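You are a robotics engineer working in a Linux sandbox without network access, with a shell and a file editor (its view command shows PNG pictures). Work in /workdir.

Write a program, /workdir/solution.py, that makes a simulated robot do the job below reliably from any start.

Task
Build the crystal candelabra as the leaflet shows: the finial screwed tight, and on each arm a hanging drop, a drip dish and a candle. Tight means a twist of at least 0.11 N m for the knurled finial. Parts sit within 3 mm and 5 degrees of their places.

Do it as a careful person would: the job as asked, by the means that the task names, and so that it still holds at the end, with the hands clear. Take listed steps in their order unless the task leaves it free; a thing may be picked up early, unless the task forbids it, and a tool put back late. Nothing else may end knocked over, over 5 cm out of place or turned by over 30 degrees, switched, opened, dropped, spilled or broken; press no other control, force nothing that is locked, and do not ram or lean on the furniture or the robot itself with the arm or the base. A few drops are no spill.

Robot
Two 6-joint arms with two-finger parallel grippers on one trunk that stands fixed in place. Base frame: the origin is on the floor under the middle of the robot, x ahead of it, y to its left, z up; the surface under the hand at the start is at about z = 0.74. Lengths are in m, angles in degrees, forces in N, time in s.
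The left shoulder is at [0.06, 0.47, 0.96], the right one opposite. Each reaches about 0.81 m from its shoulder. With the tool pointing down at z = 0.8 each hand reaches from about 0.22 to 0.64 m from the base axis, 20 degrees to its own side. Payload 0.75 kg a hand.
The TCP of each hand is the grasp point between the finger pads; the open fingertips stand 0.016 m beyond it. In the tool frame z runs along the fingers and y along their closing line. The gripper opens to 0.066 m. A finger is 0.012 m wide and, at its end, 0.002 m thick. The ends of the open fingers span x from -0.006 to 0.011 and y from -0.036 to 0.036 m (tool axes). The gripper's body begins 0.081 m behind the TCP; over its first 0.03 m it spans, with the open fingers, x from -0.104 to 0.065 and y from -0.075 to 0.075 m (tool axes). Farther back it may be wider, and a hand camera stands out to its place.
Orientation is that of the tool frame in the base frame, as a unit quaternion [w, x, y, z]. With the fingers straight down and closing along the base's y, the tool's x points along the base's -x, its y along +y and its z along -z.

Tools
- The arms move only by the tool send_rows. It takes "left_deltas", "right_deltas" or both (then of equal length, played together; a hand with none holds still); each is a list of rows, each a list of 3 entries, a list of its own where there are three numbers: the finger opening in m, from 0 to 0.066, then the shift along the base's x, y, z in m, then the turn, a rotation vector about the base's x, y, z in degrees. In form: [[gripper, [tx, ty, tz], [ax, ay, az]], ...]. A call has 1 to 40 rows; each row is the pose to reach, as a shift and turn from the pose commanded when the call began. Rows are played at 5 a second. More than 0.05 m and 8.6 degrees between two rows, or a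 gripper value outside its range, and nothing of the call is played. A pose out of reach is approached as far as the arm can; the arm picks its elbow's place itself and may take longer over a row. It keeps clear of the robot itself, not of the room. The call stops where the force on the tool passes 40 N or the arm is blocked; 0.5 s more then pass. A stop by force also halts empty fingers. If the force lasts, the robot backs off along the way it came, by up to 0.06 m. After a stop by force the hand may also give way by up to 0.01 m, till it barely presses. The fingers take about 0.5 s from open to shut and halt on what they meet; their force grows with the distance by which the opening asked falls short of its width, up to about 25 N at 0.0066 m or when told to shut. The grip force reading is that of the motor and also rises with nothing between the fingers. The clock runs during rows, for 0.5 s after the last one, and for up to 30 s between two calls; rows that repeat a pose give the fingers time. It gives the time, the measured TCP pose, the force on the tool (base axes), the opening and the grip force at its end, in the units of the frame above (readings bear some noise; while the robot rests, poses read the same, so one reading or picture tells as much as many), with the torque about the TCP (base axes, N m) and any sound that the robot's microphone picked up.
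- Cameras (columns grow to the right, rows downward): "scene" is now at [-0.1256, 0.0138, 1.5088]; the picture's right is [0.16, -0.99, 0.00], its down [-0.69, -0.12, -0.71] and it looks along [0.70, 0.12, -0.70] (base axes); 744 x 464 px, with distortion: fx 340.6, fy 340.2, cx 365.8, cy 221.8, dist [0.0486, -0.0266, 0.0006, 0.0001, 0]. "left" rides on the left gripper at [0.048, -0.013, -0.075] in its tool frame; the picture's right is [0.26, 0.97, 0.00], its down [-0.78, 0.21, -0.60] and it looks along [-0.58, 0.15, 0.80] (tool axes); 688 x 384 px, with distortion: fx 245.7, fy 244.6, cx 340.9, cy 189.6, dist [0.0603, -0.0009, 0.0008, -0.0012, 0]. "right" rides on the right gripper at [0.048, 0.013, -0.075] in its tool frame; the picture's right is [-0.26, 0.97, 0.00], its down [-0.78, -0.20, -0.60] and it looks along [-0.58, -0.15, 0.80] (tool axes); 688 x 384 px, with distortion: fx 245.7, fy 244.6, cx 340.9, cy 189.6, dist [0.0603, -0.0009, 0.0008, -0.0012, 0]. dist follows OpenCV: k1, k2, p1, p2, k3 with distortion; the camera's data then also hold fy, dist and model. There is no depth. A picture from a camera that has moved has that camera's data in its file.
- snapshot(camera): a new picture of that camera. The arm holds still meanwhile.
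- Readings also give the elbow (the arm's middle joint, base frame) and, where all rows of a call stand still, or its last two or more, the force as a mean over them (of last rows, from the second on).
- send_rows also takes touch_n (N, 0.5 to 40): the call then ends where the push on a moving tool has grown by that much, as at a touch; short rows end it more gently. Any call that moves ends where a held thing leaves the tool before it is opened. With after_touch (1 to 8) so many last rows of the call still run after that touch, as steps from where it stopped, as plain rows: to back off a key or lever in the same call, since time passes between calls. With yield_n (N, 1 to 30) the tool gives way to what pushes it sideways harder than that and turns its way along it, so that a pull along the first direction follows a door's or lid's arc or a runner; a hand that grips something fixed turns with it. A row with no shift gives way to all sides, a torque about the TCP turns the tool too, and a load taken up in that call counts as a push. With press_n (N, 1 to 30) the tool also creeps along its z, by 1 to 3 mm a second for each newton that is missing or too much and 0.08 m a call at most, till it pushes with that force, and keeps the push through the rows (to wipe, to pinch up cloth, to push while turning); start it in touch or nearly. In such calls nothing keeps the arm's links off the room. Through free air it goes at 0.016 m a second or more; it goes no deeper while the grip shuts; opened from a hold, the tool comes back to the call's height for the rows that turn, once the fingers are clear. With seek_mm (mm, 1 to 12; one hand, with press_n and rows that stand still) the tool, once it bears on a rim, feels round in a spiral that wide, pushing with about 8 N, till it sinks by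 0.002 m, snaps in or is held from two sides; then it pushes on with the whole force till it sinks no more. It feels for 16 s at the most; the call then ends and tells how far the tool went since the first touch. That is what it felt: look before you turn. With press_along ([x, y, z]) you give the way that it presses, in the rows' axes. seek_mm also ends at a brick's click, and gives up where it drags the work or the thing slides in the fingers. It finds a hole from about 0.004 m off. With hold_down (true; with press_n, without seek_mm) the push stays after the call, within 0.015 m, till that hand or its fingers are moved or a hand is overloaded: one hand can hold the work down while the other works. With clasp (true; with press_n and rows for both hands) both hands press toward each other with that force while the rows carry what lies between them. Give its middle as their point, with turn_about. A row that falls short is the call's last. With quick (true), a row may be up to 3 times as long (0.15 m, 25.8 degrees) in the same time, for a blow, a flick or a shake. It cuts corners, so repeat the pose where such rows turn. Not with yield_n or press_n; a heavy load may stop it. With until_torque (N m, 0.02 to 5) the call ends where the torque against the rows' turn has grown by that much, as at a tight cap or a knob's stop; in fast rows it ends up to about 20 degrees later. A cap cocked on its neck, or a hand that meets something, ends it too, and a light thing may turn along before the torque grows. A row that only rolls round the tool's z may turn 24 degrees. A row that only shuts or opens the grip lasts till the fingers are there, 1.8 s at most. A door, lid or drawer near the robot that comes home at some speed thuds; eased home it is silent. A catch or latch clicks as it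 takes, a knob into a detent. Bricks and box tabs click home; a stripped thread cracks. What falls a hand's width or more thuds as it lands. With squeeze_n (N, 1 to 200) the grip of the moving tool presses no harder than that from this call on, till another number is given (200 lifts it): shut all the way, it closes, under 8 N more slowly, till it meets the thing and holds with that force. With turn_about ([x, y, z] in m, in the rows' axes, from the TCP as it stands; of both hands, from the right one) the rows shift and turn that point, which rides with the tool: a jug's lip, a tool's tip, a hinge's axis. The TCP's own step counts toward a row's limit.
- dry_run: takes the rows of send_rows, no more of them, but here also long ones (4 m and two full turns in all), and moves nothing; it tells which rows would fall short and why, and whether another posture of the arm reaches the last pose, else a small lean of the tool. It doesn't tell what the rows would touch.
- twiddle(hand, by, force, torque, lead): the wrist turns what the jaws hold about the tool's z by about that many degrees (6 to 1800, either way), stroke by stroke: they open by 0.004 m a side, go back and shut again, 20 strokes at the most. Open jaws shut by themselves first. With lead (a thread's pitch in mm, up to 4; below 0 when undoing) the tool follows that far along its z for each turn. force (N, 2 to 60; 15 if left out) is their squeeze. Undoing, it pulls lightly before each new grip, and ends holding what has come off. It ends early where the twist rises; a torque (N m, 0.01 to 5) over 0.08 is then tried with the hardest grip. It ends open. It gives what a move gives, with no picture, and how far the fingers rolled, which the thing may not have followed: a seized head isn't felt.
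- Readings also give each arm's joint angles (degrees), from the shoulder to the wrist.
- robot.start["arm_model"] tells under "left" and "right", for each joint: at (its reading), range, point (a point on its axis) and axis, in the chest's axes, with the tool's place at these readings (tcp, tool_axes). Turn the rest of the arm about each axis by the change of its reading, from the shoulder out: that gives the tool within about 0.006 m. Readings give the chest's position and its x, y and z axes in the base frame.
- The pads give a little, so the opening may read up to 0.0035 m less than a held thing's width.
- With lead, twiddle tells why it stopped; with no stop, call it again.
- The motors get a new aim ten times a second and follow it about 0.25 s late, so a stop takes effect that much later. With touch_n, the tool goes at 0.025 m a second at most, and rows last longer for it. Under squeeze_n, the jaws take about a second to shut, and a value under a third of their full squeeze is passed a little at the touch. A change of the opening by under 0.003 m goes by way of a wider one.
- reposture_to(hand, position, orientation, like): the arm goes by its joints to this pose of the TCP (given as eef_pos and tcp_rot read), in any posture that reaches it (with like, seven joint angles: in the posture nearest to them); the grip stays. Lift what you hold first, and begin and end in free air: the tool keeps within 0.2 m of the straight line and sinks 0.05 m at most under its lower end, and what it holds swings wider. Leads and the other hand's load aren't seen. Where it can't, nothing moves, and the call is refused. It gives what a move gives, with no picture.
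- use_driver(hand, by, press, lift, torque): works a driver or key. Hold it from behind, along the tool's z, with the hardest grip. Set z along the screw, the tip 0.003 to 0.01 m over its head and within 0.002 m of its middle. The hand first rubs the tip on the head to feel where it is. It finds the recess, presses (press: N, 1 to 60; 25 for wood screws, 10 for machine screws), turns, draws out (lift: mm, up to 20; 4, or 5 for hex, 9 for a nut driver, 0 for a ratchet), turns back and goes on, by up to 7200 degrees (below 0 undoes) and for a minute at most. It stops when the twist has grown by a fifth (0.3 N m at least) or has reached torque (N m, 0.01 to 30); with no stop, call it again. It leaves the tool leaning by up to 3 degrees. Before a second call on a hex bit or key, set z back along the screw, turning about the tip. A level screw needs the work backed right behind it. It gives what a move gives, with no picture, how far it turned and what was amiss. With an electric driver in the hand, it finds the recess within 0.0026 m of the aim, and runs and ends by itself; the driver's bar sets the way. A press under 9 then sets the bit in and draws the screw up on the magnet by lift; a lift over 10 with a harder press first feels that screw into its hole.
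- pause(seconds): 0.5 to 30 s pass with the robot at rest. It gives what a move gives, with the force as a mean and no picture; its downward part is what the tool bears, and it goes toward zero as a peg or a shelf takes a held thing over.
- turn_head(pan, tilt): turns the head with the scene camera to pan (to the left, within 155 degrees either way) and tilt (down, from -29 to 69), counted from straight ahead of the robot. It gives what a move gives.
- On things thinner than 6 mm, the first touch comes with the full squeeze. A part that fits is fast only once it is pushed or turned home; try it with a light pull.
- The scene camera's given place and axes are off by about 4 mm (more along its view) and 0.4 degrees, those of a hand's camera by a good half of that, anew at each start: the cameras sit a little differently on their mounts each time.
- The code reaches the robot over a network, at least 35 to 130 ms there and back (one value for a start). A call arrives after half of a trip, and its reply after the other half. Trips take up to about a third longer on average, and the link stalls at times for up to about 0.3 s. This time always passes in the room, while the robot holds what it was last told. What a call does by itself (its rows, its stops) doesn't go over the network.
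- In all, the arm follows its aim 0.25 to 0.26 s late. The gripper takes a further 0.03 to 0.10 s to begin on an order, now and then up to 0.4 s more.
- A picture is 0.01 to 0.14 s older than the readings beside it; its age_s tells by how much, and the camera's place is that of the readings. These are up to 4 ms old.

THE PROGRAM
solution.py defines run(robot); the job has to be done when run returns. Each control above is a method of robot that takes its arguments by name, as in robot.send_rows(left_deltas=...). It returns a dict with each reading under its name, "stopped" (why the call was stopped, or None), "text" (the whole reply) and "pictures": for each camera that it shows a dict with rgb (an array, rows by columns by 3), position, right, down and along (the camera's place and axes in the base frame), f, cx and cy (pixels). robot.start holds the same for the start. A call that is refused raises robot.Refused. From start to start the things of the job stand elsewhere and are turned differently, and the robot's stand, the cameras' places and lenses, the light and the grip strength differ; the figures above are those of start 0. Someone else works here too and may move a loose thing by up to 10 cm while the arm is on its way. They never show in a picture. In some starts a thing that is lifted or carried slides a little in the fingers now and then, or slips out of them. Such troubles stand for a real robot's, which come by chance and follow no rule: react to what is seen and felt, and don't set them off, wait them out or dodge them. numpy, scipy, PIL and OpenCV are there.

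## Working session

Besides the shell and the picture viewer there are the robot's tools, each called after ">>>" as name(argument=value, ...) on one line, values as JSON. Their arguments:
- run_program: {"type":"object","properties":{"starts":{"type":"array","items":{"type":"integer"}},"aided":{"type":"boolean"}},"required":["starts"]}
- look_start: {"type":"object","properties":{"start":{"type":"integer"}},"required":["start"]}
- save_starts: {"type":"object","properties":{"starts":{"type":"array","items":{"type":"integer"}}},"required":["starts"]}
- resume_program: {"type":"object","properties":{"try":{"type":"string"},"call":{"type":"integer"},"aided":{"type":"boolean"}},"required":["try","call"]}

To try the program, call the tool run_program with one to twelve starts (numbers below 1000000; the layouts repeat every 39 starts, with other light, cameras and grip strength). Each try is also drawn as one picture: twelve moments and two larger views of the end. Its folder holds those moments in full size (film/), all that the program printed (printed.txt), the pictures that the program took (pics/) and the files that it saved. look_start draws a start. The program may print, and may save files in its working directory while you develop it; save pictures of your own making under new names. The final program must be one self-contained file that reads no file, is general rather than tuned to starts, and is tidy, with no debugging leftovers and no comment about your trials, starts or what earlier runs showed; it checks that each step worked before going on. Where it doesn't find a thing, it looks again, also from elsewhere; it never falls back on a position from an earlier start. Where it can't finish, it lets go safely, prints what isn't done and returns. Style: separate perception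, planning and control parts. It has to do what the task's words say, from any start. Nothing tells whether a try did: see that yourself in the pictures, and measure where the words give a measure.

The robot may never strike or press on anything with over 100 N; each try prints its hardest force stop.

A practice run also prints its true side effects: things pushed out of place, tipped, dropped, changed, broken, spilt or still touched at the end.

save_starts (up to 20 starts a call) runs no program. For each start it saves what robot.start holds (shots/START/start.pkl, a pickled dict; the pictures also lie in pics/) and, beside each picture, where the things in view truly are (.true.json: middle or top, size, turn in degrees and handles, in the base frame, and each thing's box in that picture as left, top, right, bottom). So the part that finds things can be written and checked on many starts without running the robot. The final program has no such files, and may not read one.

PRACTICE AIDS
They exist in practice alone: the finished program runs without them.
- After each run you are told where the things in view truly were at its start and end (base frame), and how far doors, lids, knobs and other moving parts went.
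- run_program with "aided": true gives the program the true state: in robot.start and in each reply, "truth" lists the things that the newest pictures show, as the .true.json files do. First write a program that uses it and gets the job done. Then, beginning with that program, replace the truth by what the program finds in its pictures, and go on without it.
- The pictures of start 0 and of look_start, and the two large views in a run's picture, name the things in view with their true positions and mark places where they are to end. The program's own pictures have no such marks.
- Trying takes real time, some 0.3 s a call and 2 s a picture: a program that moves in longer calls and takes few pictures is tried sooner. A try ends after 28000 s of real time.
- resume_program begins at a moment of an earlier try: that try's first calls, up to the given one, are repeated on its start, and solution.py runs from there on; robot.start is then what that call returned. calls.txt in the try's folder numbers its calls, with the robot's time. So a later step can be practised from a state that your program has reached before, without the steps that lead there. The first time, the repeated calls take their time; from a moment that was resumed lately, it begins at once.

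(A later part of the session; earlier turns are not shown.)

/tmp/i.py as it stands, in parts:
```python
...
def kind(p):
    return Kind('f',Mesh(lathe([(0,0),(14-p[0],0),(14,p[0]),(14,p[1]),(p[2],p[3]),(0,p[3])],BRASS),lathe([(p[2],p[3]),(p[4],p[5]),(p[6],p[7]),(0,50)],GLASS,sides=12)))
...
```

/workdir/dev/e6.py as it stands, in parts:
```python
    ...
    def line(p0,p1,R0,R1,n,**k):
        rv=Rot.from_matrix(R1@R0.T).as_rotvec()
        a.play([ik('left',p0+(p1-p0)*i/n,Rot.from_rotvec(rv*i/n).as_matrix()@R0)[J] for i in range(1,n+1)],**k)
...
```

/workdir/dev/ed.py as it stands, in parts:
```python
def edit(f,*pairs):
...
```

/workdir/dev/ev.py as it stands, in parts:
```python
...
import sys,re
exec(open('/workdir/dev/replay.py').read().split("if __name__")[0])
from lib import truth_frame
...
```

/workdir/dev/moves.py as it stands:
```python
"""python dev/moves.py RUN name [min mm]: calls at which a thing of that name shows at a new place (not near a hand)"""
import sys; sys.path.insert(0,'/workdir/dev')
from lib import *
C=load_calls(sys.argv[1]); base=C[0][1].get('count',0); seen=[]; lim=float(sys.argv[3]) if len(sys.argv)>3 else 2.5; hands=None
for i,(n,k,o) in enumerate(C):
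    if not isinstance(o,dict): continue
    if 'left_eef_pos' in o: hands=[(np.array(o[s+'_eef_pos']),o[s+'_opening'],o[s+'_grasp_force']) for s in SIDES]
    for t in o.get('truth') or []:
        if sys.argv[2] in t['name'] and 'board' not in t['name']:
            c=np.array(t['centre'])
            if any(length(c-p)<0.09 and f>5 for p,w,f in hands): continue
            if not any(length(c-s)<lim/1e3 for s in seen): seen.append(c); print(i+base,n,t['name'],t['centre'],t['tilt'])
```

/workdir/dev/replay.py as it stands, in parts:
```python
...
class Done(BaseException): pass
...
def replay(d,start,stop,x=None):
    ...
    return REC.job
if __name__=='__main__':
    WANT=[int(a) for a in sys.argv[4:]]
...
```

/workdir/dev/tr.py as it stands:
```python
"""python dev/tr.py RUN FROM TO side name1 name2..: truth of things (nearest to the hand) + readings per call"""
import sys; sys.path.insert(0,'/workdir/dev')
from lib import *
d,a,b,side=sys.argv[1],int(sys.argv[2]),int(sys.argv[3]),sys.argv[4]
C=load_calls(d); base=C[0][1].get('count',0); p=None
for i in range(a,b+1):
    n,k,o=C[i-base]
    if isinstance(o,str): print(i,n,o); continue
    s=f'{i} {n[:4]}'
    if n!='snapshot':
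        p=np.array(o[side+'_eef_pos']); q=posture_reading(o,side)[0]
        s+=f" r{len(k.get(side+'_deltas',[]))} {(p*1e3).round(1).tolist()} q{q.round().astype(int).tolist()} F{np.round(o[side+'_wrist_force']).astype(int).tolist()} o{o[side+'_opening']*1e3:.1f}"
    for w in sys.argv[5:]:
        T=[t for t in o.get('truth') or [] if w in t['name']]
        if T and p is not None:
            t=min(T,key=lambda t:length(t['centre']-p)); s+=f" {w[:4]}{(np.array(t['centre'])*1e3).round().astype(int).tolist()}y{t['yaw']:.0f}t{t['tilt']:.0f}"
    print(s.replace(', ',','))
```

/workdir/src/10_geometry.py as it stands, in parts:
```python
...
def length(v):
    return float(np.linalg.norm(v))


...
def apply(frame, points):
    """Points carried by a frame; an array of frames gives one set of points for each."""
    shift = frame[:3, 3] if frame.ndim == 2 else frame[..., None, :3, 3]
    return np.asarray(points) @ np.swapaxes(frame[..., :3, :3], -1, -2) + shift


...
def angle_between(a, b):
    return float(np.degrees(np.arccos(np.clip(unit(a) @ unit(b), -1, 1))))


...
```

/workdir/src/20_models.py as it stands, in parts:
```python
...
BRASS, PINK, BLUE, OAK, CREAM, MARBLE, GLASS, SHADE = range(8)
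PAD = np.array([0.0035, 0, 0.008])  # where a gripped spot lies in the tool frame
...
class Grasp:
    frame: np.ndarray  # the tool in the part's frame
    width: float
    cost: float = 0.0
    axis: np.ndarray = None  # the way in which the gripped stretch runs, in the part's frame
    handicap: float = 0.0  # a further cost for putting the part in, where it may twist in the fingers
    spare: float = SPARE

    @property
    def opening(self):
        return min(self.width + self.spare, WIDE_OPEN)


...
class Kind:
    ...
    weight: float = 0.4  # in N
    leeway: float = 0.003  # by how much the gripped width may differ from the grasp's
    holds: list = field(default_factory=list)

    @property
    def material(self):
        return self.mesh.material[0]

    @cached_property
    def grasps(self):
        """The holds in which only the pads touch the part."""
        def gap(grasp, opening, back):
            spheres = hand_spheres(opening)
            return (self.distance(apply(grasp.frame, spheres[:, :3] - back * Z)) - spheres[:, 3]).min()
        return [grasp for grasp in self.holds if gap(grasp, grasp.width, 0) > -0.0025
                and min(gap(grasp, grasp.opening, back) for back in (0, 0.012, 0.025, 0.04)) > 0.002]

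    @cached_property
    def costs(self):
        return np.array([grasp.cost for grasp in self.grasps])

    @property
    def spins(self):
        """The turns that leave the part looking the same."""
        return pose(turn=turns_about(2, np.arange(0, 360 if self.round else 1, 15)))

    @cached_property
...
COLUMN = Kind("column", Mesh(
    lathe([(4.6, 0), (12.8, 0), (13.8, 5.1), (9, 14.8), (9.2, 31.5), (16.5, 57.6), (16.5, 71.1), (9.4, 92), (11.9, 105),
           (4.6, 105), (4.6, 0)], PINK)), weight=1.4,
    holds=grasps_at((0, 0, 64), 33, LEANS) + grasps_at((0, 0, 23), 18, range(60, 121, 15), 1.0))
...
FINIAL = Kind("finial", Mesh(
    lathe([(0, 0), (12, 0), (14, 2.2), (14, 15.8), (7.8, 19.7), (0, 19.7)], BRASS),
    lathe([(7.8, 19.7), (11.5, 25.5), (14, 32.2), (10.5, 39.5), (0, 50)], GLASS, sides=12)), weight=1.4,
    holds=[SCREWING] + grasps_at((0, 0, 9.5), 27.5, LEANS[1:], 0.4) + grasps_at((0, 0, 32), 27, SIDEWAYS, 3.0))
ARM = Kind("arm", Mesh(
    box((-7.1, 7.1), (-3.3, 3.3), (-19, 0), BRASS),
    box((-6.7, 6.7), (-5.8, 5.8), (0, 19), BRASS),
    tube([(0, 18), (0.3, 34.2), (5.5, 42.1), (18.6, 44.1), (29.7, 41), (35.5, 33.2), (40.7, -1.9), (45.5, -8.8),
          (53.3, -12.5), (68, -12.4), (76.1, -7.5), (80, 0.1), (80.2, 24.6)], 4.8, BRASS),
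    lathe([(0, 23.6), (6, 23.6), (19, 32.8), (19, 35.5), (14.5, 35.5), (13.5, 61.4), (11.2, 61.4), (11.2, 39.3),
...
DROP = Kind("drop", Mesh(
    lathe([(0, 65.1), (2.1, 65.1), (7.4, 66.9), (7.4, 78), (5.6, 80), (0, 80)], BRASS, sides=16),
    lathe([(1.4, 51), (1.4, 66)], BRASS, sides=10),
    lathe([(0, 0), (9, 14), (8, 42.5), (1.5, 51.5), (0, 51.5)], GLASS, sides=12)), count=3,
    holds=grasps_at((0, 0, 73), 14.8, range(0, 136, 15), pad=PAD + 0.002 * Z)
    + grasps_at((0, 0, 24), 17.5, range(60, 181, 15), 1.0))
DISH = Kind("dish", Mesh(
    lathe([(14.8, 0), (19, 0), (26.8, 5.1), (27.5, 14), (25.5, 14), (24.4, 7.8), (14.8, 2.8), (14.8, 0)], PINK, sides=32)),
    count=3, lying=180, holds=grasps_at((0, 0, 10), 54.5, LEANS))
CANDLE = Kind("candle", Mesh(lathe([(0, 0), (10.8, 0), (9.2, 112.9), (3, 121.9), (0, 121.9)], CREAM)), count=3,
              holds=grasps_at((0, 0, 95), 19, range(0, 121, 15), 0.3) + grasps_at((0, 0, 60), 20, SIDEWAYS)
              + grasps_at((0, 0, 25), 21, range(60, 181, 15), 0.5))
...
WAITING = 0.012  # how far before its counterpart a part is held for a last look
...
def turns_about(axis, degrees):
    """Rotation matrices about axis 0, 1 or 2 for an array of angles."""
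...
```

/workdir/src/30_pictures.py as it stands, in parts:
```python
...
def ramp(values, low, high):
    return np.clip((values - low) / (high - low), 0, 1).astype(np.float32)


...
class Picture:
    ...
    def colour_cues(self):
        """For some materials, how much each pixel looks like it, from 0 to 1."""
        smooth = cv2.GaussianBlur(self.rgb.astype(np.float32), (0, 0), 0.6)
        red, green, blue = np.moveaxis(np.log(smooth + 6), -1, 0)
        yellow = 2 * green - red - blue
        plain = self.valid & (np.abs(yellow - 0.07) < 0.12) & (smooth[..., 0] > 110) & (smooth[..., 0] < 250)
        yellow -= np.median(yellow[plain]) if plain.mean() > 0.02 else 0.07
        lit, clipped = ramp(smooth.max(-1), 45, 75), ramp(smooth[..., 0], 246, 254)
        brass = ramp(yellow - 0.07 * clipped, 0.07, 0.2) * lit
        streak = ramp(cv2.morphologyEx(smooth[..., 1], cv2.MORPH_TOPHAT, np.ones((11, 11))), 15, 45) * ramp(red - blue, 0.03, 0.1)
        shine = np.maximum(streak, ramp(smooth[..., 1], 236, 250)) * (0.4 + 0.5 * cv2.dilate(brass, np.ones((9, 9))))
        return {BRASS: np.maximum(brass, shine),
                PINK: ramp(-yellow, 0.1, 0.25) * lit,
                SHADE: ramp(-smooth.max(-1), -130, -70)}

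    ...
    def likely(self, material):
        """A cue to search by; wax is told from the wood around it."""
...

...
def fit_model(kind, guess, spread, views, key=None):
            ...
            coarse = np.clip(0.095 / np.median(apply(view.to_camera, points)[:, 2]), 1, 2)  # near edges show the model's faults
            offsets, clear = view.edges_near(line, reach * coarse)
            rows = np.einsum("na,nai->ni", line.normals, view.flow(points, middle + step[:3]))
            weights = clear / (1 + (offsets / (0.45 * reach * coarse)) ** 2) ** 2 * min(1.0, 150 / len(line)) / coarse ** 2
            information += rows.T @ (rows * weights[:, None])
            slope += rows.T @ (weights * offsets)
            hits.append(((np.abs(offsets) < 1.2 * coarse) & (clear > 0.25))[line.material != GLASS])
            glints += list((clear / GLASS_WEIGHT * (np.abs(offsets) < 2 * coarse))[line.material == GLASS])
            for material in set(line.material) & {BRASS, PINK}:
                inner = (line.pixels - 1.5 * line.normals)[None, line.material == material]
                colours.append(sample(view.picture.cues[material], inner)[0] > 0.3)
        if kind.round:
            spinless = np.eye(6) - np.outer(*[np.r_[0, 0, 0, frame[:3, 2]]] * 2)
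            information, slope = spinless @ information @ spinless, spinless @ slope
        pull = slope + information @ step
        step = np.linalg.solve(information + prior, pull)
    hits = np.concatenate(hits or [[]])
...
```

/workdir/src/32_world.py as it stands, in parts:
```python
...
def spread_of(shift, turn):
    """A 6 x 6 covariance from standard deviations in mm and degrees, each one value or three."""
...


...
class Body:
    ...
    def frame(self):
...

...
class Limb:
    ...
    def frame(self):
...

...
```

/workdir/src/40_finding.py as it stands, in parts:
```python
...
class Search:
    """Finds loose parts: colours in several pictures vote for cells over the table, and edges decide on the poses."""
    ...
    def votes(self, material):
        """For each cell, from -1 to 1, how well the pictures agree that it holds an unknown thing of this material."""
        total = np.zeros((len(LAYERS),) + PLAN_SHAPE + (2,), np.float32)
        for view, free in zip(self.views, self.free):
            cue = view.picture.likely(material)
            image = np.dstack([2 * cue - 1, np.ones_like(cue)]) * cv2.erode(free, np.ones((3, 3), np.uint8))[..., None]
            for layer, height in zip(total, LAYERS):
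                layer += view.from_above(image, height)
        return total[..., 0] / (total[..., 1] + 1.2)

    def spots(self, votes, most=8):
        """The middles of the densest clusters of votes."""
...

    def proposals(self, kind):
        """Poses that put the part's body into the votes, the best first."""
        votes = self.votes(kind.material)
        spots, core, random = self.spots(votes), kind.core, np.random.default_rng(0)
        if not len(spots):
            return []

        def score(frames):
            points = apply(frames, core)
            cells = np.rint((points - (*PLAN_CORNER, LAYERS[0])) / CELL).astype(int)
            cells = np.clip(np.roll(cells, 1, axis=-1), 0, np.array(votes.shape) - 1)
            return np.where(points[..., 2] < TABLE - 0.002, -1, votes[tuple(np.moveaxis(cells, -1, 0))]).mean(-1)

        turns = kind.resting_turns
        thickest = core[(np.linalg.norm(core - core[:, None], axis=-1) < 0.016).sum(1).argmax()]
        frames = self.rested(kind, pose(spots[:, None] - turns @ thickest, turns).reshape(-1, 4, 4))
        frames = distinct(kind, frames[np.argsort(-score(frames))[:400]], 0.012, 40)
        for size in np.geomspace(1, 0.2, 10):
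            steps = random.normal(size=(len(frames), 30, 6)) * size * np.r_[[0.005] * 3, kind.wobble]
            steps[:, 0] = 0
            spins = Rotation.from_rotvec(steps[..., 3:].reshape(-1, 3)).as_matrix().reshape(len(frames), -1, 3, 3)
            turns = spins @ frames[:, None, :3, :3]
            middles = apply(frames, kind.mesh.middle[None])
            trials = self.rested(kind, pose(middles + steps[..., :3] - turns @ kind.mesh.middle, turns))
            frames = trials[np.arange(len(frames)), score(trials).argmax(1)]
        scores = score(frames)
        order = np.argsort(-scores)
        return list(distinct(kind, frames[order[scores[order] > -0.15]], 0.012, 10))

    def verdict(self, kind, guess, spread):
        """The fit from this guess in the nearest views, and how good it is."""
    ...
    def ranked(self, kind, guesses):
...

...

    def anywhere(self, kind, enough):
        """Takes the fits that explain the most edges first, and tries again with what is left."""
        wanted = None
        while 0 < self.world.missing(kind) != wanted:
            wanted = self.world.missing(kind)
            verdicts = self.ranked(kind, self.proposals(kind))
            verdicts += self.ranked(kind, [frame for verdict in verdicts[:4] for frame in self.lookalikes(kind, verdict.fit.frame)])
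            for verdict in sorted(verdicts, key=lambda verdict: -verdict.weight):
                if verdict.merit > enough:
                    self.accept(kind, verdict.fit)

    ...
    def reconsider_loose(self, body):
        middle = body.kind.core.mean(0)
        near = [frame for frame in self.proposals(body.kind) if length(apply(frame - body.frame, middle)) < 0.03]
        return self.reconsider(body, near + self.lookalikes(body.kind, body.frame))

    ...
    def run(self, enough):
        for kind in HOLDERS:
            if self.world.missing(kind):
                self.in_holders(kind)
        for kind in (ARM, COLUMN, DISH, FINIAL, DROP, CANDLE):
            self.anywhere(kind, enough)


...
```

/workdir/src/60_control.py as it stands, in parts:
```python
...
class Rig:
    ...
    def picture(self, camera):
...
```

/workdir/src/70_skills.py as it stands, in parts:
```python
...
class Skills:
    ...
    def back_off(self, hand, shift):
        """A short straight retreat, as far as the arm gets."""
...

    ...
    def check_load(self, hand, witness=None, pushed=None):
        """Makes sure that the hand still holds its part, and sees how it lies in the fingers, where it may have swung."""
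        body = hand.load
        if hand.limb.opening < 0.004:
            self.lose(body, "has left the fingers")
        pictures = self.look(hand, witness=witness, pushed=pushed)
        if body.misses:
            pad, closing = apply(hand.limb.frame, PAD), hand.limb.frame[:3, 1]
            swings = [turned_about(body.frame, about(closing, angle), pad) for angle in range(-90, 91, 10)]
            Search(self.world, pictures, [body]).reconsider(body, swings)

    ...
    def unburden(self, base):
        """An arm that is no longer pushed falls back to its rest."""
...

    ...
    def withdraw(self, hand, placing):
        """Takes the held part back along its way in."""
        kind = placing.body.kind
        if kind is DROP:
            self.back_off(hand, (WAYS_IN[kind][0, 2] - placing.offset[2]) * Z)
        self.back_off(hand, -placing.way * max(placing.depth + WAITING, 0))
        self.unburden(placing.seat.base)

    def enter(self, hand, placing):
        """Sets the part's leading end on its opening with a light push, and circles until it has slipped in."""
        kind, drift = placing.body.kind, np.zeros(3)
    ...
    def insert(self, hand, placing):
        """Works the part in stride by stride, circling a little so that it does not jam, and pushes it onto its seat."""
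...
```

View /tmp/a.png

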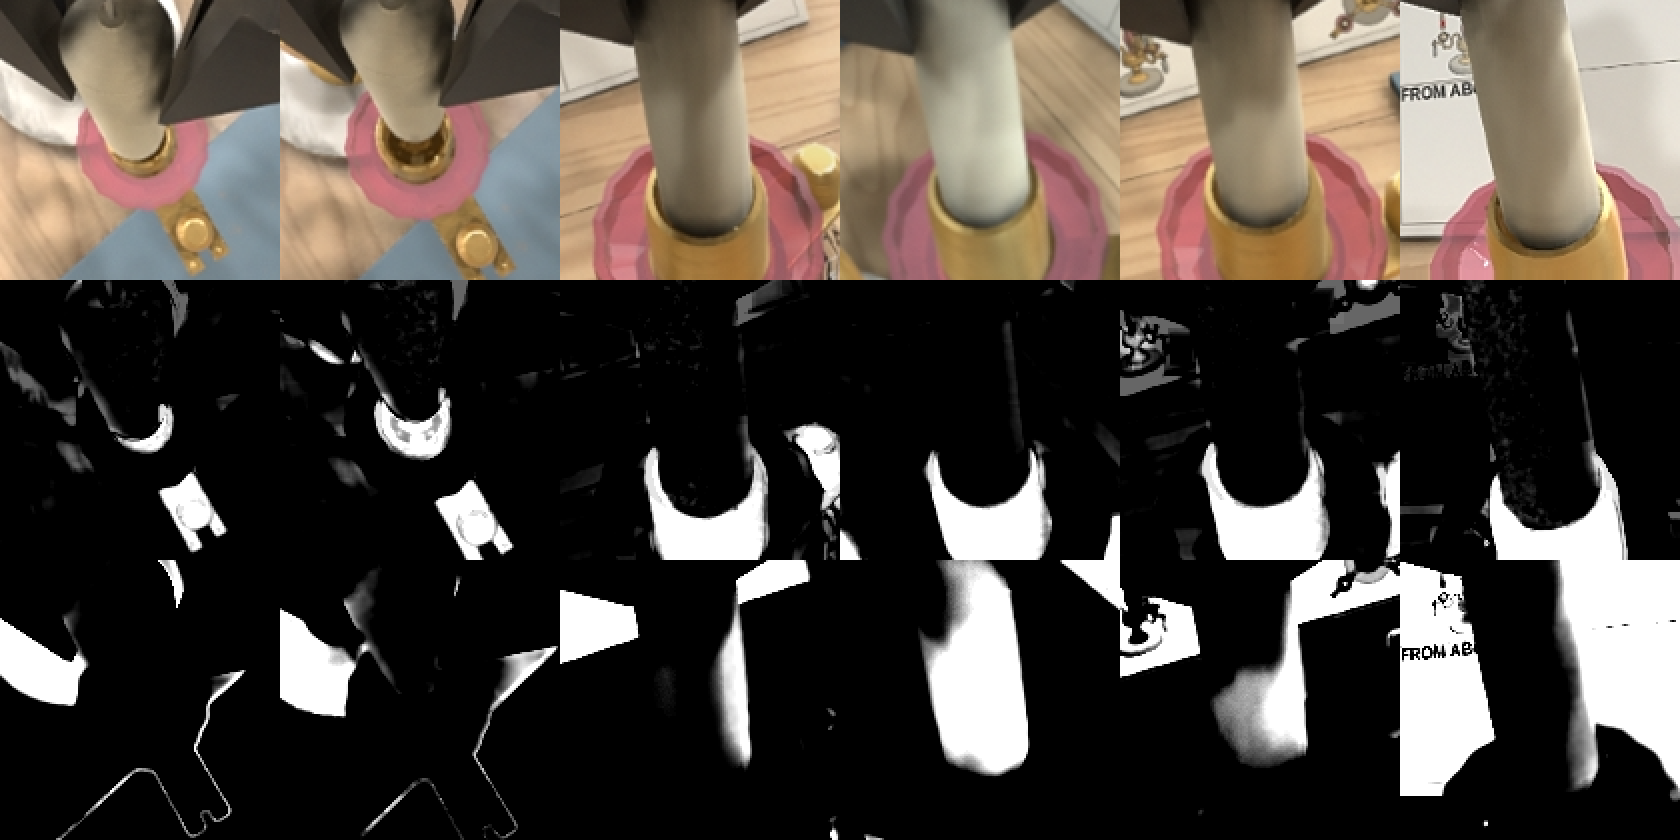

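```bash
cd /workdir && sed -n 305,345p src/50_planning.py; python - <<'EOF'
import sys; sys.path.insert(0,'dev')
from ed import edit
edit('src/30_pictures.py',
('''        return {BRASS: np.maximum(brass, shine),
                PINK: ramp(-yellow, 0.1, 0.25) * lit,
                SHADE: ramp(-smooth.max(-1), -130, -70)}''',
'''        pink = ramp(-yellow, 0.1, 0.25) * lit
        return {BRASS: np.maximum(brass, shine), PINK: pink, CREAM: 1 - np.maximum(brass, pink),
                SHADE: ramp(-smooth.max(-1), -130, -70)}'''),
('set(line.material) & {BRASS, PINK}:','set(line.material) & {BRASS, PINK, CREAM}:'))
EOF
export OMP_NUM_THREADS=1 OPENBLAS_NUM_THREADS=1; python dev/ev.py CANDLE 024_start7 024_start8 > /tmp/ev_a2.txt & python dev/ev.py CANDLE 024_start9 > /tmp/ev_b2.txt; wait; grep -h -e start93 -e median /tmp/ev_a2.txt /tmp/ev_b2.txt | cut -c1-140
```

```text
        grasps = body.kind.grasps
        tools = gripping(body.kind, body.frame, grasps)
        stages = [tools, backed(tools, 0.025), backed(tools, STANDOFF), shifted(tools, LIFT * Z)]
        return self.cheapest(limb, grasps, self.rate(limb, grasps, stages, solids), tools)

    def tight_pickings(self, limb, body, solids):
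        """The same for a narrow place: less wide open, a little askew, and coming in from behind or from above."""
        grasps = [replace(grasp, spare=0.011) for grasp in body.kind.grasps]
        tools = (gripping(body.kind, body.frame, grasps)[:, :, None] @ slants(20)).reshape(len(grasps), -1, 4, 4)
        axes = np.array([grasp.axis for grasp in grasps]) @ body.frame[:3, :3].T
        askew = 1 + 8 * np.abs(tools[..., :3, 1] @ axes[..., None])[..., 0]
        solids = solids + [(body.kind, body.frame)]
        behind, above = (self.cheapest(limb, grasps, askew + self.rate(limb, grasps, stages, solids), tools) for stages in (
            [backed(tools, far) for far in (0, 0.012, 0.03, STANDOFF)] + [shifted(tools, LIFT * Z)],
            [shifted(tools, far * Z) for far in (0, 0.012, 0.03, STANDOFF)]))
        return [a if a.cost <= b.cost else replace(b, way=-b.tool[2, :3]) for a, b in zip(behind, above)]

    def placings(self, limb, kind, grasps, seats, solids):
        """For each grasp, the best way to put a part held so onto one of the seats."""
        options, camera = [], inverse(self.world.cameras[limb.side].local)
        tips = apply(camera @ inverse(np.array([grasp.frame for grasp in grasps])), TIPS[kind][None])[:, 0]
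        unseen = ramp((np.abs(tips[:, :2]) / np.maximum(tips[:, 2:], MM) / [1.4, 0.78]).max(1), 0.6, 1)
        extra = (np.array([grasp.handicap for grasp in grasps]) + 1.2 * unseen)[:, None]
        for seat in seats:
            tools = gripping(kind, seat.frame, grasps)
            stages = [backed(tools, far) for far in (0, 0.02, 0.05)] + [
                shifted(tools, seat.frame[:3, :3] @ offset) for offset in (short_of(kind, WAITING), WAYS_IN[kind].mean(0))]
            cramped = self.room.distance(apply(seat.frame @ pose(short_of(kind, WAITING)), kind.shell)).min() < 0.002
            costs = self.rate(limb, grasps, stages, solids) + extra + (np.inf if cramped else seat.penalty)
            options.append(self.cheapest(limb, grasps, costs, tools, seat))
        return [min(row, key=lambda choice: choice.cost) for row in zip(*options)]

    def deliveries(self, limb, body, grasp, seats):
        """The ways to put the held part onto each of the seats, the cheapest first."""
        held, solids = replace(grasp, frame=inverse(body.local), cost=0, spare=SPARE), self.solids(limb)
        choices = [self.placings(limb, body.kind, [held], [seat], solids)[0] for seat in seats]
        return sorted([choice for choice in choices if np.isfinite(choice.cost)], key=lambda choice: choice.cost)

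    def worth(self, kind, seats, solids, passes=2):
        """For each limb and grasp, the cost still to come once the part is held so, with up to so many hand-overs."""
        direct = {limb: np.array([choice.cost for choice in self.placings(limb, kind, kind.grasps, seats, solids)])
median 1.31 90% 2.51 max 4.0
start93 672 right c0.6 w20 h0.0 lean29 tool29 n 5 err [0.7, 0.3, 0.8, 1.6, 1.8] z -1.2
start93 705 right c0.7 w20 h0.0 lean29 tool30 n 5 err [1.0, 1.0, 0.9, 0.8, 2.0] z -0.6
start93 753 left c0.4 w19 h0.0 lean15 tool14 n 11 err [1.3, 1.2, 0.8, 1.6, 1.2, 1.9, 0.8, 2.6, 0.4] z -1.6
start93 796 left c1.0 w19 h0.0 lean13 tool13 n 11 err [1.1, 1.0, 0.8, 0.4, 1.9, 1.1, 1.9, 1.7, 2.0] z -0.2
start93 839 left c1.4 w19 h0.0 lean19 tool18 n 10 err [10.9, 12.5, 11.9, 16.9, 19.3, 22.8, 34.8, 47.1, 8.3] z -5.1
start93 885 left c2.2 w19 h0.0 lean17 tool17 n 5 err [23.8, 21.7, 20.6, 19.4, 18.7] z 0.5
median 1.05 90% 10.17 max 23.8
```

```bash
cd /workdir && export OMP_NUM_THREADS=1 OPENBLAS_NUM_THREADS=1 && python dev/replay.py 024_start93 904 930 909 914 916 918 924 927 > /tmp/o.txt; tail -1 /tmp/o.txt | cut -c1-100
```

```text
[929] > inspect     cpu14
```

View /tmp/a.png

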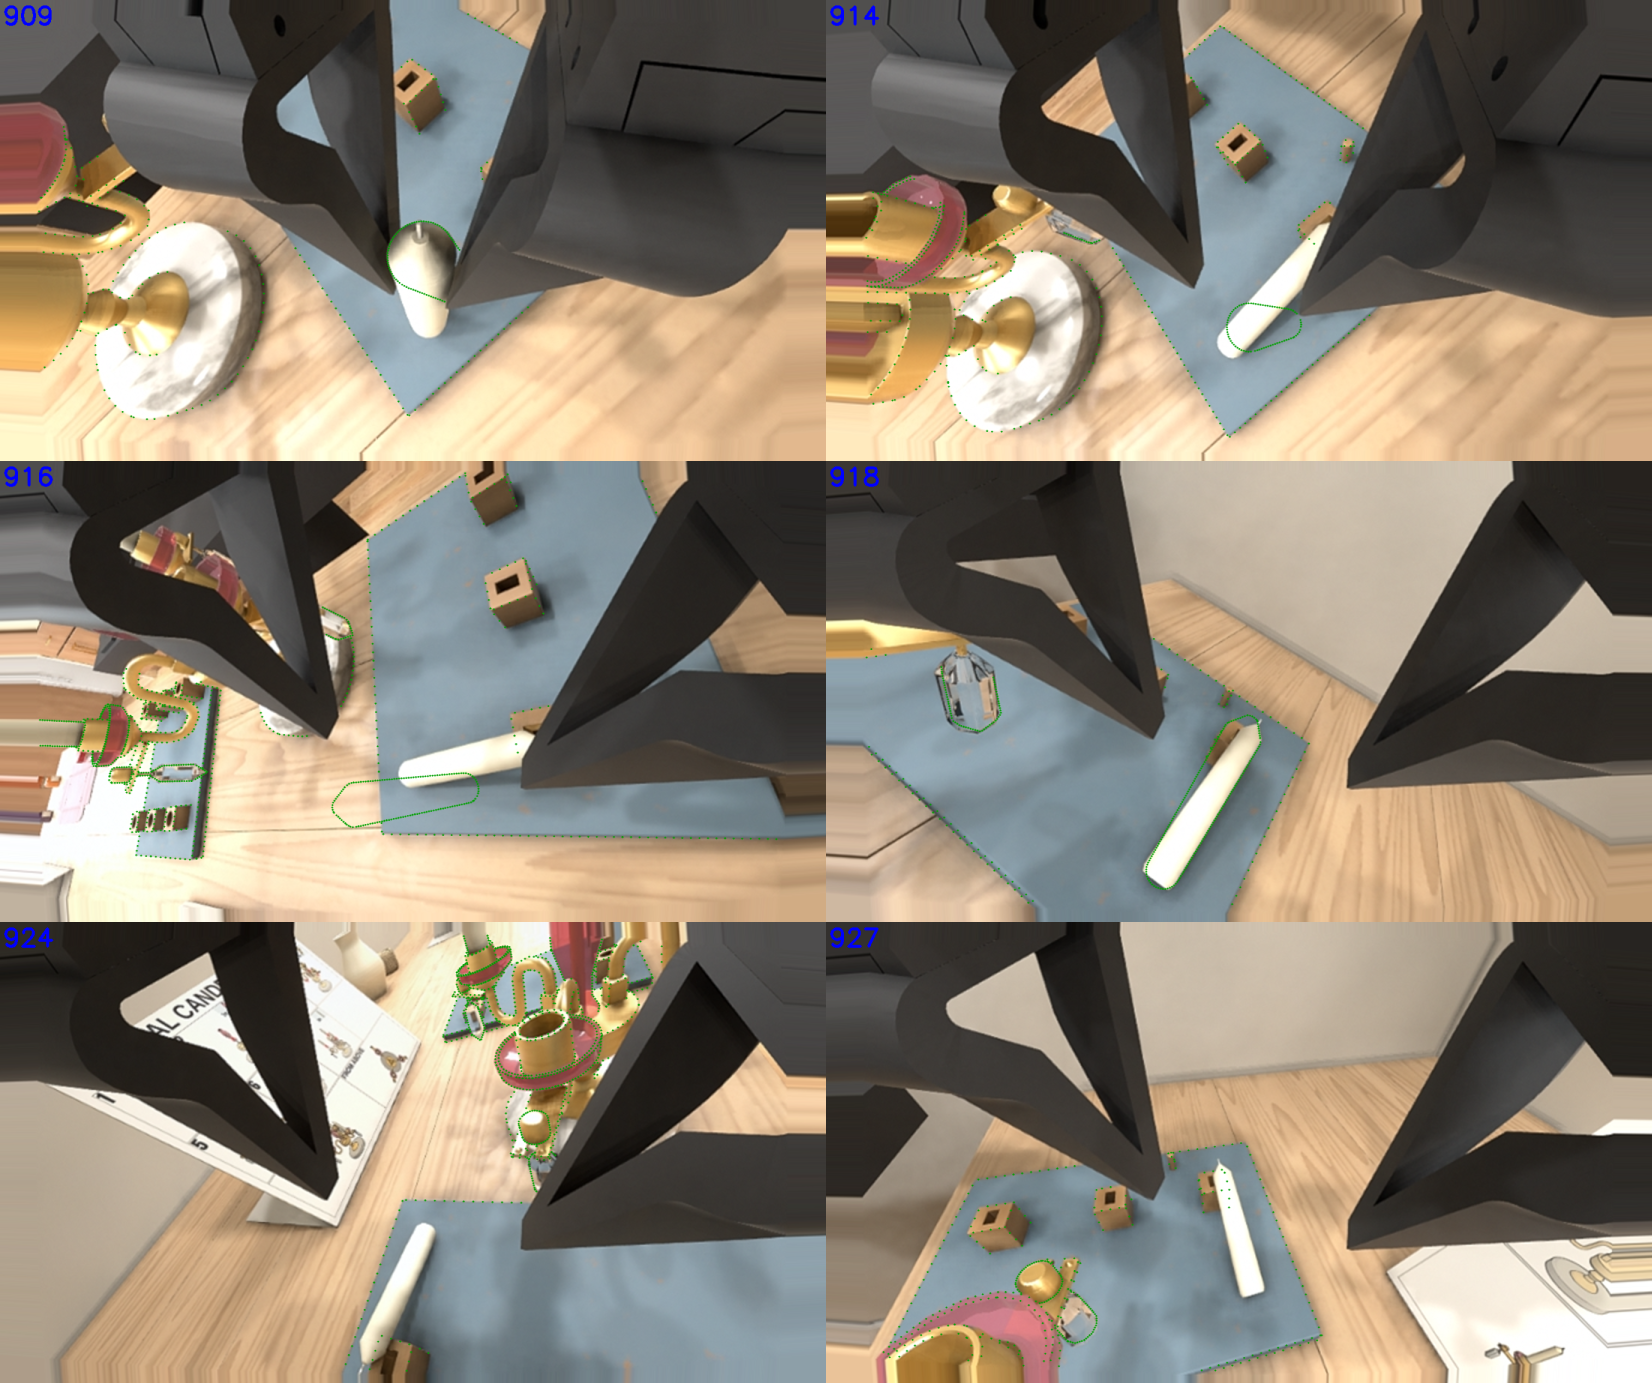

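```bash
cd /workdir && grep -n "resting_turns\|wobble" src/*.py | cut -c1-120; python - <<'EOF'
import sys; sys.path.insert(0,'dev')
from ed import edit
edit('src/20_models.py',
(('''    @cached_property
    def resting_turns(self):''','''    @cached_property
    def steady_turns(self):'''),
'''    @cached_property
    def attitudes(self):
        """Ways in which the part may lie about, first flat and then leaning: some turns, and by how much they may vary."""
        if not self.round:
            return [(Rotation.random(2500, random_state=0).as_matrix(), [0.15] * 3)]
        headings = turns_about(2, np.arange(0, 360, 20))
        tilted = lambda tilts: (headings[:, None, None] @ turns_about(0, np.array(tilts))[:, None] @ headings[::3]).reshape(-1, 3, 3)
        flat = (tilted([0, 15, 30, 180]), [0.15] * 3) if self.lying == 180 else (tilted([0, self.lying, 180]), [0, 0, 0.25])
        return [flat, (tilted([30, 50, 70, 110, 130, 150]), [0.15] * 3)]

'''),
(('''    @property
    def wobble(self):''','''    @cached_property
    def surface(self):'''),''))
EOF
cat dev/ed.py; sed -n '/def attitudes/,/def surface/p' src/20_models.py
```

```text
src/20_models.py:95:    def resting_turns(self):
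src/20_models.py:115:    def wobble(self):
src/40_finding.py:156:        turns = kind.resting_turns
src/40_finding.py:161:            steps = random.normal(size=(len(frames), 30, 6)) * size * np.r_[[0.005] * 3, kind.wobb
def edit(f,*pairs):
    f='/workdir/'+f; s=open(f).read()
    for a,b in pairs:
        if isinstance(a,tuple):
            i=s.index(a[0]); j=s.index(a[1],i) if a[1] else len(s); s=s[:i]+b+s[j:]
        else:
            assert s.count(a)==1,(f,a,s.count(a)); s=s.replace(a,b)
    open(f,'w').write(s)
    def attitudes(self):
        """Ways in which the part may lie about, first flat and then leaning: some turns, and by how much they may vary."""
        if not self.round:
            return [(Rotation.random(2500, random_state=0).as_matrix(), [0.15] * 3)]
        headings = turns_about(2, np.arange(0, 360, 20))
        tilted = lambda tilts: (headings[:, None, None] @ turns_about(0, np.array(tilts))[:, None] @ headings[::3]).reshape(-1, 3, 3)
        flat = (tilted([0, 15, 30, 180]), [0.15] * 3) if self.lying == 180 else (tilted([0, self.lying, 180]), [0, 0, 0.25])
        return [flat, (tilted([30, 50, 70, 110, 130, 150]), [0.15] * 3)]

    @cached_property
    def steady_turns(self):
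        """Ways to set the part down, and what speaks against each."""
        headings = turns_about(2, np.arange(0, 360, 20))
        if not self.round:
            sides = (headings[:, None] @ turns_about(0, np.array([-90, 90]))).reshape(-1, 3, 3)
            return sides, np.zeros(len(sides))
        upright = headings if self.mesh.vertices[self.mesh.vertices[:, 2] < MM, 0].max() > 0.01 else headings[:0]
        fallen = (headings[:, None] @ about(X, self.lying) @ headings[::2]).reshape(-1, 3, 3)
        return np.r_[upright, fallen], np.r_[np.zeros(len(upright)), np.full(len(fallen), 4)]

    @cached_property
    def surface(self):
```

```bash
cd /workdir && python - <<'EOF'
import sys; sys.path.insert(0,'dev')
from ed import edit
edit('src/40_finding.py',
('''    def proposals(self, kind):
        """Poses that put the part's body into the votes, the best first."""''',
'''    def proposals(self, kind, turns, wobble):
        """Poses near these turns that put the part's body into the votes, the best first."""'''),
('''        turns = kind.resting_turns
''',''),
('np.r_[[0.005] * 3, kind.wobble]','np.r_[[0.005] * 3, wobble]'),
('''    def anywhere(self, kind, enough):''','''    def anywhere(self, kind, attitude, enough):'''),
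('self.ranked(kind, self.proposals(kind))','self.ranked(kind, self.proposals(kind, *attitude))'),
('for frame in self.proposals(body.kind) if length(apply(frame - body.frame, middle)) < 0.03]',
 'for frame in self.proposals(body.kind, *body.kind.attitudes[0])\n                if length(apply(frame - body.frame, middle)) < 0.03]'),
('''        for kind in (ARM, COLUMN, DISH, FINIAL, DROP, CANDLE):
            self.anywhere(kind, enough)''',
'''        for rarity, kind in itertools.product((0, 1), (ARM, COLUMN, DISH, FINIAL, DROP, CANDLE)):
            if rarity < len(kind.attitudes):
                self.anywhere(kind, kind.attitudes[rarity], enough + 0.08 * rarity)'''))
edit('src/70_skills.py',
('''        if body.misses:
            pad, closing = apply(hand.limb.frame, PAD), hand.limb.frame[:3, 1]''',
'''        if body.misses or not body.sure:
            pad, closing, body.sure = apply(hand.limb.frame, PAD), hand.limb.frame[:3, 1], True'''),
('''        """Takes the held part back along its way in."""''','''        """Takes the held part back along its way in, and looks anew how it lies in the fingers."""'''),
('''        self.back_off(hand, -placing.way * max(placing.depth + WAITING, 0))
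        self.unburden(placing.seat.base)
''','''        self.back_off(hand, -placing.way * max(placing.depth + WAITING, 0))
        self.unburden(placing.seat.base)
        placing.body.sure = False
        self.check_load(hand, placing.witness)
'''))
EOF
export OMP_NUM_THREADS=1 OPENBLAS_NUM_THREADS=1; python dev/replay.py 024_start93 920 945 | grep -v "  look" | cut -c1-160 | head -20
```

```text
[920] > hunt  cpu1
[922] > inspect     cpu1
[929] > inspect     cpu5
[931] > inspect     cpu5
[933] > inspect     cpu6
[935] > inspect     cpu6
[937] > inspect     cpu6
[941] > inspect     cpu7
[943] > inspect     cpu7
[945] > inspect     cpu7
```

```bash
cd /workdir && awk -F'[][]' '$2>=100 && $2<=145' runs/024_start79/log.txt | grep -v "  look" | cut -c1-190 | head -50; python dev/moves.py 024_start79 finial
```

```text
[100]   grip 45.5 -> 45.2 0.0
[101]   slide err [-1.8, 0.9, 2.8] 0.2deg F [-8.0, 6.7, -6.0]
[103]   seated? fini24 [0.1, -0.1, -1.3] lean 1.1 misses 0 True
[103] checkpoint
[103] > screw fini24 cpu35
[108]   slide err [0.5, -0.0, -0.6] 0.2deg F [8.2, -5.9, 1.8]
[110]   slide err [0.3, 0.3, 0.0] 0.2deg F [-9.6, 6.4, -4.9]
[112]   slide err [0.2, 0.3, -1.1] 0.1deg F [8.7, -6.9, 2.5]
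[113]   grip 0.0 -> 27.7 8.9
[115]   roll 240 q7 -119.4 T [0.21, 0.17, -0.01] F [13.0, -9.2, 5.4] open 27.7 [([0.496, 0.161, 0.999], -25.0, 4)]
[117] SOUND heard: thud
[117]   grip 45.0 -> 45.0 0.1
[120]   slide err [0.4, -0.1, -0.2] 0.2deg F [-5.2, 3.5, -3.7]
[121]   grip 0.0 -> 7.2 25.7
[123]   roll 240 q7 -119.8 T [0.09, 0.28, 0.05] F [14.8, -11.1, 9.0] open 7.2 [([0.241, 0.126, 0.753], -85.0, 93)]
[125]   grip 45.0 -> 45.3 0.0
[125] SETBACK the fingers missed the finial
[127]   grip 45.0 -> 45.3 0.1
[128]   slide err [-0.7, 0.9, 8.8] 0.6deg F [3.0, -3.0, 3.6]
[128] checkpoint
[128] > confirm fini24 cpu36
[128] > inspect     fini24 cpu36
[132] > inspect     fini24 cpu36
[136] > inspect     fini24 cpu37
[140]   reconsider fini24 0 []
[140] SETBACK the finial has come off
[140] checkpoint
[140] > hunt  cpu38
[142] > inspect     cpu38
0 start knurled finial [0.471, 0.533, 0.765] 0
100 send_rows knurled finial [0.493, 0.16, 0.996] 0
117 send_rows knurled finial [0.229, 0.125, 0.755] 134
118 send_rows knurled finial [0.241, 0.126, 0.753] 93
209 send_rows knurled finial [0.493, 0.16, 0.993] 0
244 send_rows knurled finial [0.493, 0.16, 0.99] 0
```

```bash
cd /workdir && export OMP_NUM_THREADS=1 OPENBLAS_NUM_THREADS=1; python dev/tr.py 024_start79 88 117 left finial stand | grep -v snap | cut -c1-170; python dev/wt.py 024_start79 FINIAL | cut -c1-120; for r in runs/02[34]_start*; do echo $r $(grep -m3 "  roll" $r/log.txt | sed 's/.*\[(\[//; s/)\]//' | awk '{print $3,$5}' | tr -d '],'); done
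```

```text
89 send r38 [492.0,157.6,992.1] q[37,24,71,-4,68,5] F[-8,6,-3] o27.1 fini[491,161,998]y-150t2 stan[493,160,857]y178t0
92 send r5 [492.0,158.2,1000.3] q[37,23,71,-4,69,5] F[6,-5,1] o27.1 fini[491,161,1006]y-150t3 stan[493,160,857]y178t0
93 send r5 [493.9,157.6,1002.5] q[37,24,70,-4,69,5] F[4,-3,2] o27.1 fini[493,161,1009]y-150t3 stan[493,160,857]y178t0
96 send r38 [493.1,157.6,989.7] q[37,24,71,-4,68,5] F[-4,2,-1] o27.1 fini[493,160,996]y-149t1 stan[493,160,857]y178t0
99 send r1 [493.5,157.3,989.8] q[37,24,71,-3,68,5] F[10,-8,4] o27.1 fini[493,160,996]y-149t1 stan[493,160,857]y178t0
100 send r2 [493.8,158.0,989.8] q[37,24,71,-4,68,5] F[3,-2,-2] o45.2 fini[493,160,996]y-149t0 stan[493,160,857]y178t0
101 send r8 [480.0,166.6,1040.6] q[37,20,68,-4,75,5] F[-8,7,-6] o45.2 fini[493,160,996]y-149t0 stan[493,160,857]y178t0
104 send r0 [480.5,166.1,1042.2] q[37,20,67,-4,75,5] F[-1,0,0] o45.2 fini[493,160,996]y-149t0 stan[493,160,857]y178t0
105 send r0 [480.5,166.1,1042.2] q[37,20,67,-4,75,5] F[-2,1,0] o45.2 fini[493,160,996]y-149t0 stan[493,160,857]y178t0
106 send r10 [493.0,158.2,1035.2] q[36,48,18,-1,115,3] F[10,-7,0] o45.2 fini[493,160,996]y-149t0 stan[493,160,857]y178t0
108 send r11 [493.9,157.9,999.3] q[36,41,40,-1,100,3] F[8,-6,2] o45.2 fini[493,160,996]y-149t0 stan[493,160,857]y178t0
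110 send r6 [493.3,158.5,984.7] q[36,40,44,-1,97,3] F[-10,6,-5] o45.2 fini[493,160,996]y-149t0 stan[493,160,857]y178t0
111 send r25 [491.9,158.8,985.7] q[37,38,47,-2,95,120] F[-5,3,-3] o45.2 fini[493,160,996]y-149t0 stan[493,160,857]y178t0
112 send r5 [493.0,158.3,984.0] q[37,38,47,-2,95,120] F[9,-7,2] o45.2 fini[493,160,996]y-149t0 stan[493,160,857]y178t0
113 send r2 [492.7,159.7,982.9] q[36,38,47,-2,95,120] F[-8,6,-2] o27.7 fini[493,160,997]y-146t0 stan[493,160,857]y178t0
114 send r19 [493.4,158.9,986.5] q[36,38,46,-2,95,-27] F[0,-1,-1] o27.7 fini[493,163,1000]y67t2 stan[493,160,857]y178t0
115 send r12 [493.4,158.4,985.2] q[36,38,47,-2,94,-119] F[13,-9,5] o27.7 fini[496,161,999]y-25t4 stan[493,160,857]y178t0
116 send r1 [493.3,158.2,985.0] q[37,38,47,-2,94,-120] F[-8,5,-6] o27.7 fini[496,161,999]y-26t4 stan[493,160,857]y178t0
117 send r2 [493.3,158.2,985.3] q[36,38,47,-2,94,-120] F[0,0,-1] o45.0 fini[229,125,755]y-101t134 stan[493,160,857]y178t0
[81] > put left <left c0.2 w28 h0.0 lean17 tool17 at[0.493, 0.158, 0.991]> cpu32
[85] fini24  offset [0.8,-0.3,18.6] depth -15.2 tilt [-0.6,-0.4,0.0] | true [1, -1, 19] 3
[88] fini24  offset [0.4,0.6,7.3] depth -3.9 tilt [0.0,-0.2,0.0] | true [1, 0, 8] 2
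[91] fini24  offset [-0.9,1.0,2.0] depth 1.4 tilt [-0.0,-0.1,0.0] | true [2, 0, 2] 2
[95] fini24  offset [1.0,-0.2,12.5] depth -9.1 tilt [-0.7,-0.5,0.0] | true [1, -1, 13] 3
[98] fini24  offset [-0.1,0.6,-0.4] depth 3.8 tilt [0.4,0.2,0.0] | true [0, 0, 0] 1
[103]   seated? fini24 [0.1, -0.1, -1.3] lean 1.1 misses 0 True
[125] SETBACK the fingers missed the finial
[140] SETBACK the finial has come off
[165] > put left <left c0.7 w28 h0.0 lean107 tool107 at[0.493, 0.168, 0.982]> cpu44
[170] fini25  offset [0.9,1.2,15.1] depth -11.7 tilt [2.4,0.1,0.0] | true [0, 0, 16] 5
[173] fini25  offset [0.6,0.2,9.7] depth -6.3 tilt [9.5,-4.3,0.0] | true [-1, 1, 9] 3
[176] fini25  offset [0.5,0.2,0.6] depth 2.8 tilt [3.5,-2.1,0.0] | true [1, -2, 0] 4
[181]   seated? fini25 [-0.0, -0.4, -0.9] lean 0.7 misses 0 True
[284]   seated? fini25 [-0.1, -0.1, -1.0] lean 0.7 misses 0 True
runs/023_start14 0.995 0 0.994 0 0.993 0
runs/023_start19 0.995 0 0.994 0 0.993 0
runs/023_start25 0.995 0 0.994 0 0.993 0
runs/023_start3 0.995 0 0.994 0 0.993 0
runs/023_start39 0.995 0 0.994 0 0.993 0
runs/023_start51 0.995 0 0.994 0 0.993 0
runs/023_start56 0.995 0 0.994 0 0.993 0
runs/023_start59 0.995 0 0.994 0 0.993 0
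runs/023_start6 0.995 0 0.994 0 0.993 0
runs/023_start61 0.995 0 0.994 0 0.993 0
runs/023_start68 0.995 0 0.994 0 0.993 0
runs/023_start9 0.995 0 0.994 0 0.993 0
runs/024_start79 0.999 4 0.753 93 0.995 0
runs/024_start81 0.995 0 0.994 0 0.993 0
runs/024_start83 0.995 0 0.994 0 0.993 0
runs/024_start85 0.995 0 0.994 0 0.993 0
runs/024_start86 0.995 0 0.994 0 0.993 0
runs/024_start87 0.995 0 0.994 0 0.993 0
runs/024_start88 0.995 0 0.994 0 0.993 0
runs/024_start93 0.995 0 0.994 0 0.993 0
runs/024_start95 0.995 0 0.994 0 0.993 0
runs/024_start96 0.995 0 0.995 0 0.994 0
runs/024_start98 0.995 0 0.994 0 0.993 0
runs/024_start99 0.995 0 0.994 0 0.993 0
```

```bash
cd /workdir && cat > /tmp/c2.py <<'EOF'
import sys
exec(open('/workdir/dev/replay.py').read().split("if __name__")[0])
LOG=lambda *a:None
say=lambda *a:sys.stdout.write(' '.join(map(str,a))+'\n')
def myrun(s,enough):
    k=CANDLE; v=s.votes(CREAM); say('spots',s.spots(v).round(3).tolist())
    for att in k.attitudes:
        P=s.proposals(k,*att)
        for f in P[:5]:
            vd=s.verdict(k,f,spread_of(2.5,0.15/k.mesh.radius)); say(apply(f,k.mesh.middle).round(3),round(angle_between(f[:3,2],Z)),'->',vd.fit and (apply(vd.fit.frame,k.mesh.middle).round(3).tolist(),round(angle_between(vd.fit.frame[:3,2],Z)),round(vd.fit.support,2),round(vd.fit.colour,2)),round(vd.merit,2))
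    cv2.imwrite('/tmp/a.png',np.hstack([np.vstack([x.picture.rgb[:384,:688,::-1],np.dstack([(x.picture.likely(CREAM)*255).astype(np.uint8)]*3)[:384,:688]]) for x in s.views[1:4]])[::2,::2])
    raise Done()
Search.run=myrun
np.set_printoptions(precision=3)
replay('024_start93',920,945)
EOF
export OMP_NUM_THREADS=1 OPENBLAS_NUM_THREADS=1; python /tmp/c2.py
```

```text
spots [[0.681, 0.252, 0.744], [0.681, 0.207, 0.744], [0.789, 0.225, 0.744], [0.762, 0.234, 0.744], [0.654, 0.207, 0.78], [0.735, 0.243, 0.744], [0.6, 0.207, 0.861], [0.726, 0.018, 0.744]]
[0.723 0.25  0.751] 90 -> ([0.722, 0.249, 0.751], 91, np.float64(0.25), np.float64(1.0)) 0.24
[0.744 0.244 0.75 ] 90 -> ([0.742, 0.243, 0.747], 87, np.float64(0.17), np.float64(1.0)) 0.16
[0.745 0.244 0.75 ] 90 -> ([0.741, 0.243, 0.748], 90, np.float64(0.16), np.float64(1.0)) 0.16
[0.763 0.237 0.75 ] 90 -> ([0.764, 0.233, 0.751], 88, np.float64(0.14), np.float64(1.0)) 0.14
[0.764 0.238 0.75 ] 90 -> ([0.763, 0.235, 0.748], 88, np.float64(0.14), np.float64(1.0)) 0.14
[0.739 0.246 0.752] 89 -> ([0.737, 0.245, 0.751], 90, np.float64(0.18), np.float64(1.0)) 0.17
[0.734 0.248 0.755] 86 -> ([0.731, 0.247, 0.754], 85, np.float64(0.19), np.float64(1.0)) 0.18
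[0.745 0.246 0.761] 80 -> ([0.741, 0.245, 0.76], 76, np.float64(0.17), np.float64(1.0)) 0.16
[0.769 0.237 0.75 ] 93 -> ([0.771, 0.235, 0.749], 93, np.float64(0.17), np.float64(1.0)) 0.16
[0.718 0.252 0.752] 88 -> ([0.718, 0.25, 0.751], 94, np.float64(0.24), np.float64(1.0)) 0.23
```

```bash
cd /workdir && python - <<'EOF'
import sys; sys.path.insert(0,'dev')
from ed import edit
edit('src/40_finding.py',
('''        return total[..., 0] / (total[..., 1] + 1.2)
''','''        votes = total[..., 0] / (total[..., 1] + 1.2)
        if material == CREAM:  # paper and china have the same colour, but are bulky
            votes -= 5 * np.maximum(ndimage.uniform_filter(np.maximum(votes, 0), 19) - 0.12, 0)
        return votes
'''))
EOF
export OMP_NUM_THREADS=1 OPENBLAS_NUM_THREADS=1; python /tmp/c2.py | sed 's/np.float64//g'; grep -n "def strain" -A14 src/*.py
```

```text
spots [[0.528, 0.351, 0.79], [0.447, -0.135, 0.852], [0.501, 0.144, 0.861], [0.465, -0.225, 0.834], [0.483, -0.288, 0.825], [0.465, -0.207, 0.843], [0.555, 0.027, 0.772], [0.528, 0.081, 0.816]]
[0.526 0.347 0.764] 90 -> ([0.527, 0.345, 0.763], 97, (0.45), (1.0)) 0.42
[0.527 0.322 0.765] 90 -> ([0.526, 0.322, 0.764], 84, (0.3), (1.0)) 0.26
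[0.527 0.367 0.764] 90 -> ([0.529, 0.367, 0.757], 89, (0.47), (1.0)) 0.39
[ 0.466 -0.292  0.815] 180 -> ([0.467, -0.292, 0.817], 179, (0.27), (0.98)) 0.21
[ 0.464 -0.22   0.815] 180 -> ([0.465, -0.219, 0.816], 179, (0.29), (0.97)) 0.22
[0.523 0.333 0.779] 111 -> ([0.523, 0.332, 0.783], 110, (0.68), (1.0)) 0.63
[0.522 0.349 0.788] 65 -> ([0.522, 0.34, 0.785], 70, (0.96), (1.0)) 0.95
[0.559 0.027 0.772] 119 -> ([0.559, 0.027, 0.772], 120, (0.37), (0.9)) 0.3
[0.526 0.356 0.778] 74 -> ([0.522, 0.342, 0.786], 70, (0.86), (1.0)) 0.78
[0.55  0.046 0.783] 56 -> ([0.551, 0.045, 0.784], 55, (0.43), (0.88)) 0.35
src/20_models.py:333:def strain(side, joints, point, force):
src/20_models.py-334-    """By how many degrees the joints must be led on for a point of the tool to push with this force."""
src/20_models.py-335-    return np.degrees(levers(side, joints, point) @ force / STIFFNESS)
src/20_models.py-336-
src/20_models.py-337-
src/20_models.py-338-def lead(side, joints, directions, weight):
src/20_models.py-339-    """By how many degrees the joints must be led on against the weight of hand and load, and against their friction
src/20_models.py-340-    as they move in these directions."""
src/20_models.py-341-    arm = levers(side, joints, -HAND / 2 * Z)[:, 2]
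src/20_models.py-342-    sag = [0, 0.2, -0.1, 0, 0, 0] + arm * [0, 3.26, 0.94, 4.9, 2.28, 0]
src/20_models.py-343-    friction = [0.14, 0.25, 0.37, 0.13, 0.19, 0.15] + np.abs(arm) * [0, 1.8, 0, 1.14, 0, 0]
src/20_models.py-344-    return sag + directions * friction + strain(side, joints, PAD, weight * Z)
src/20_models.py-345-
src/20_models.py-346-
src/20_models.py-347-def finger_section(z):
```

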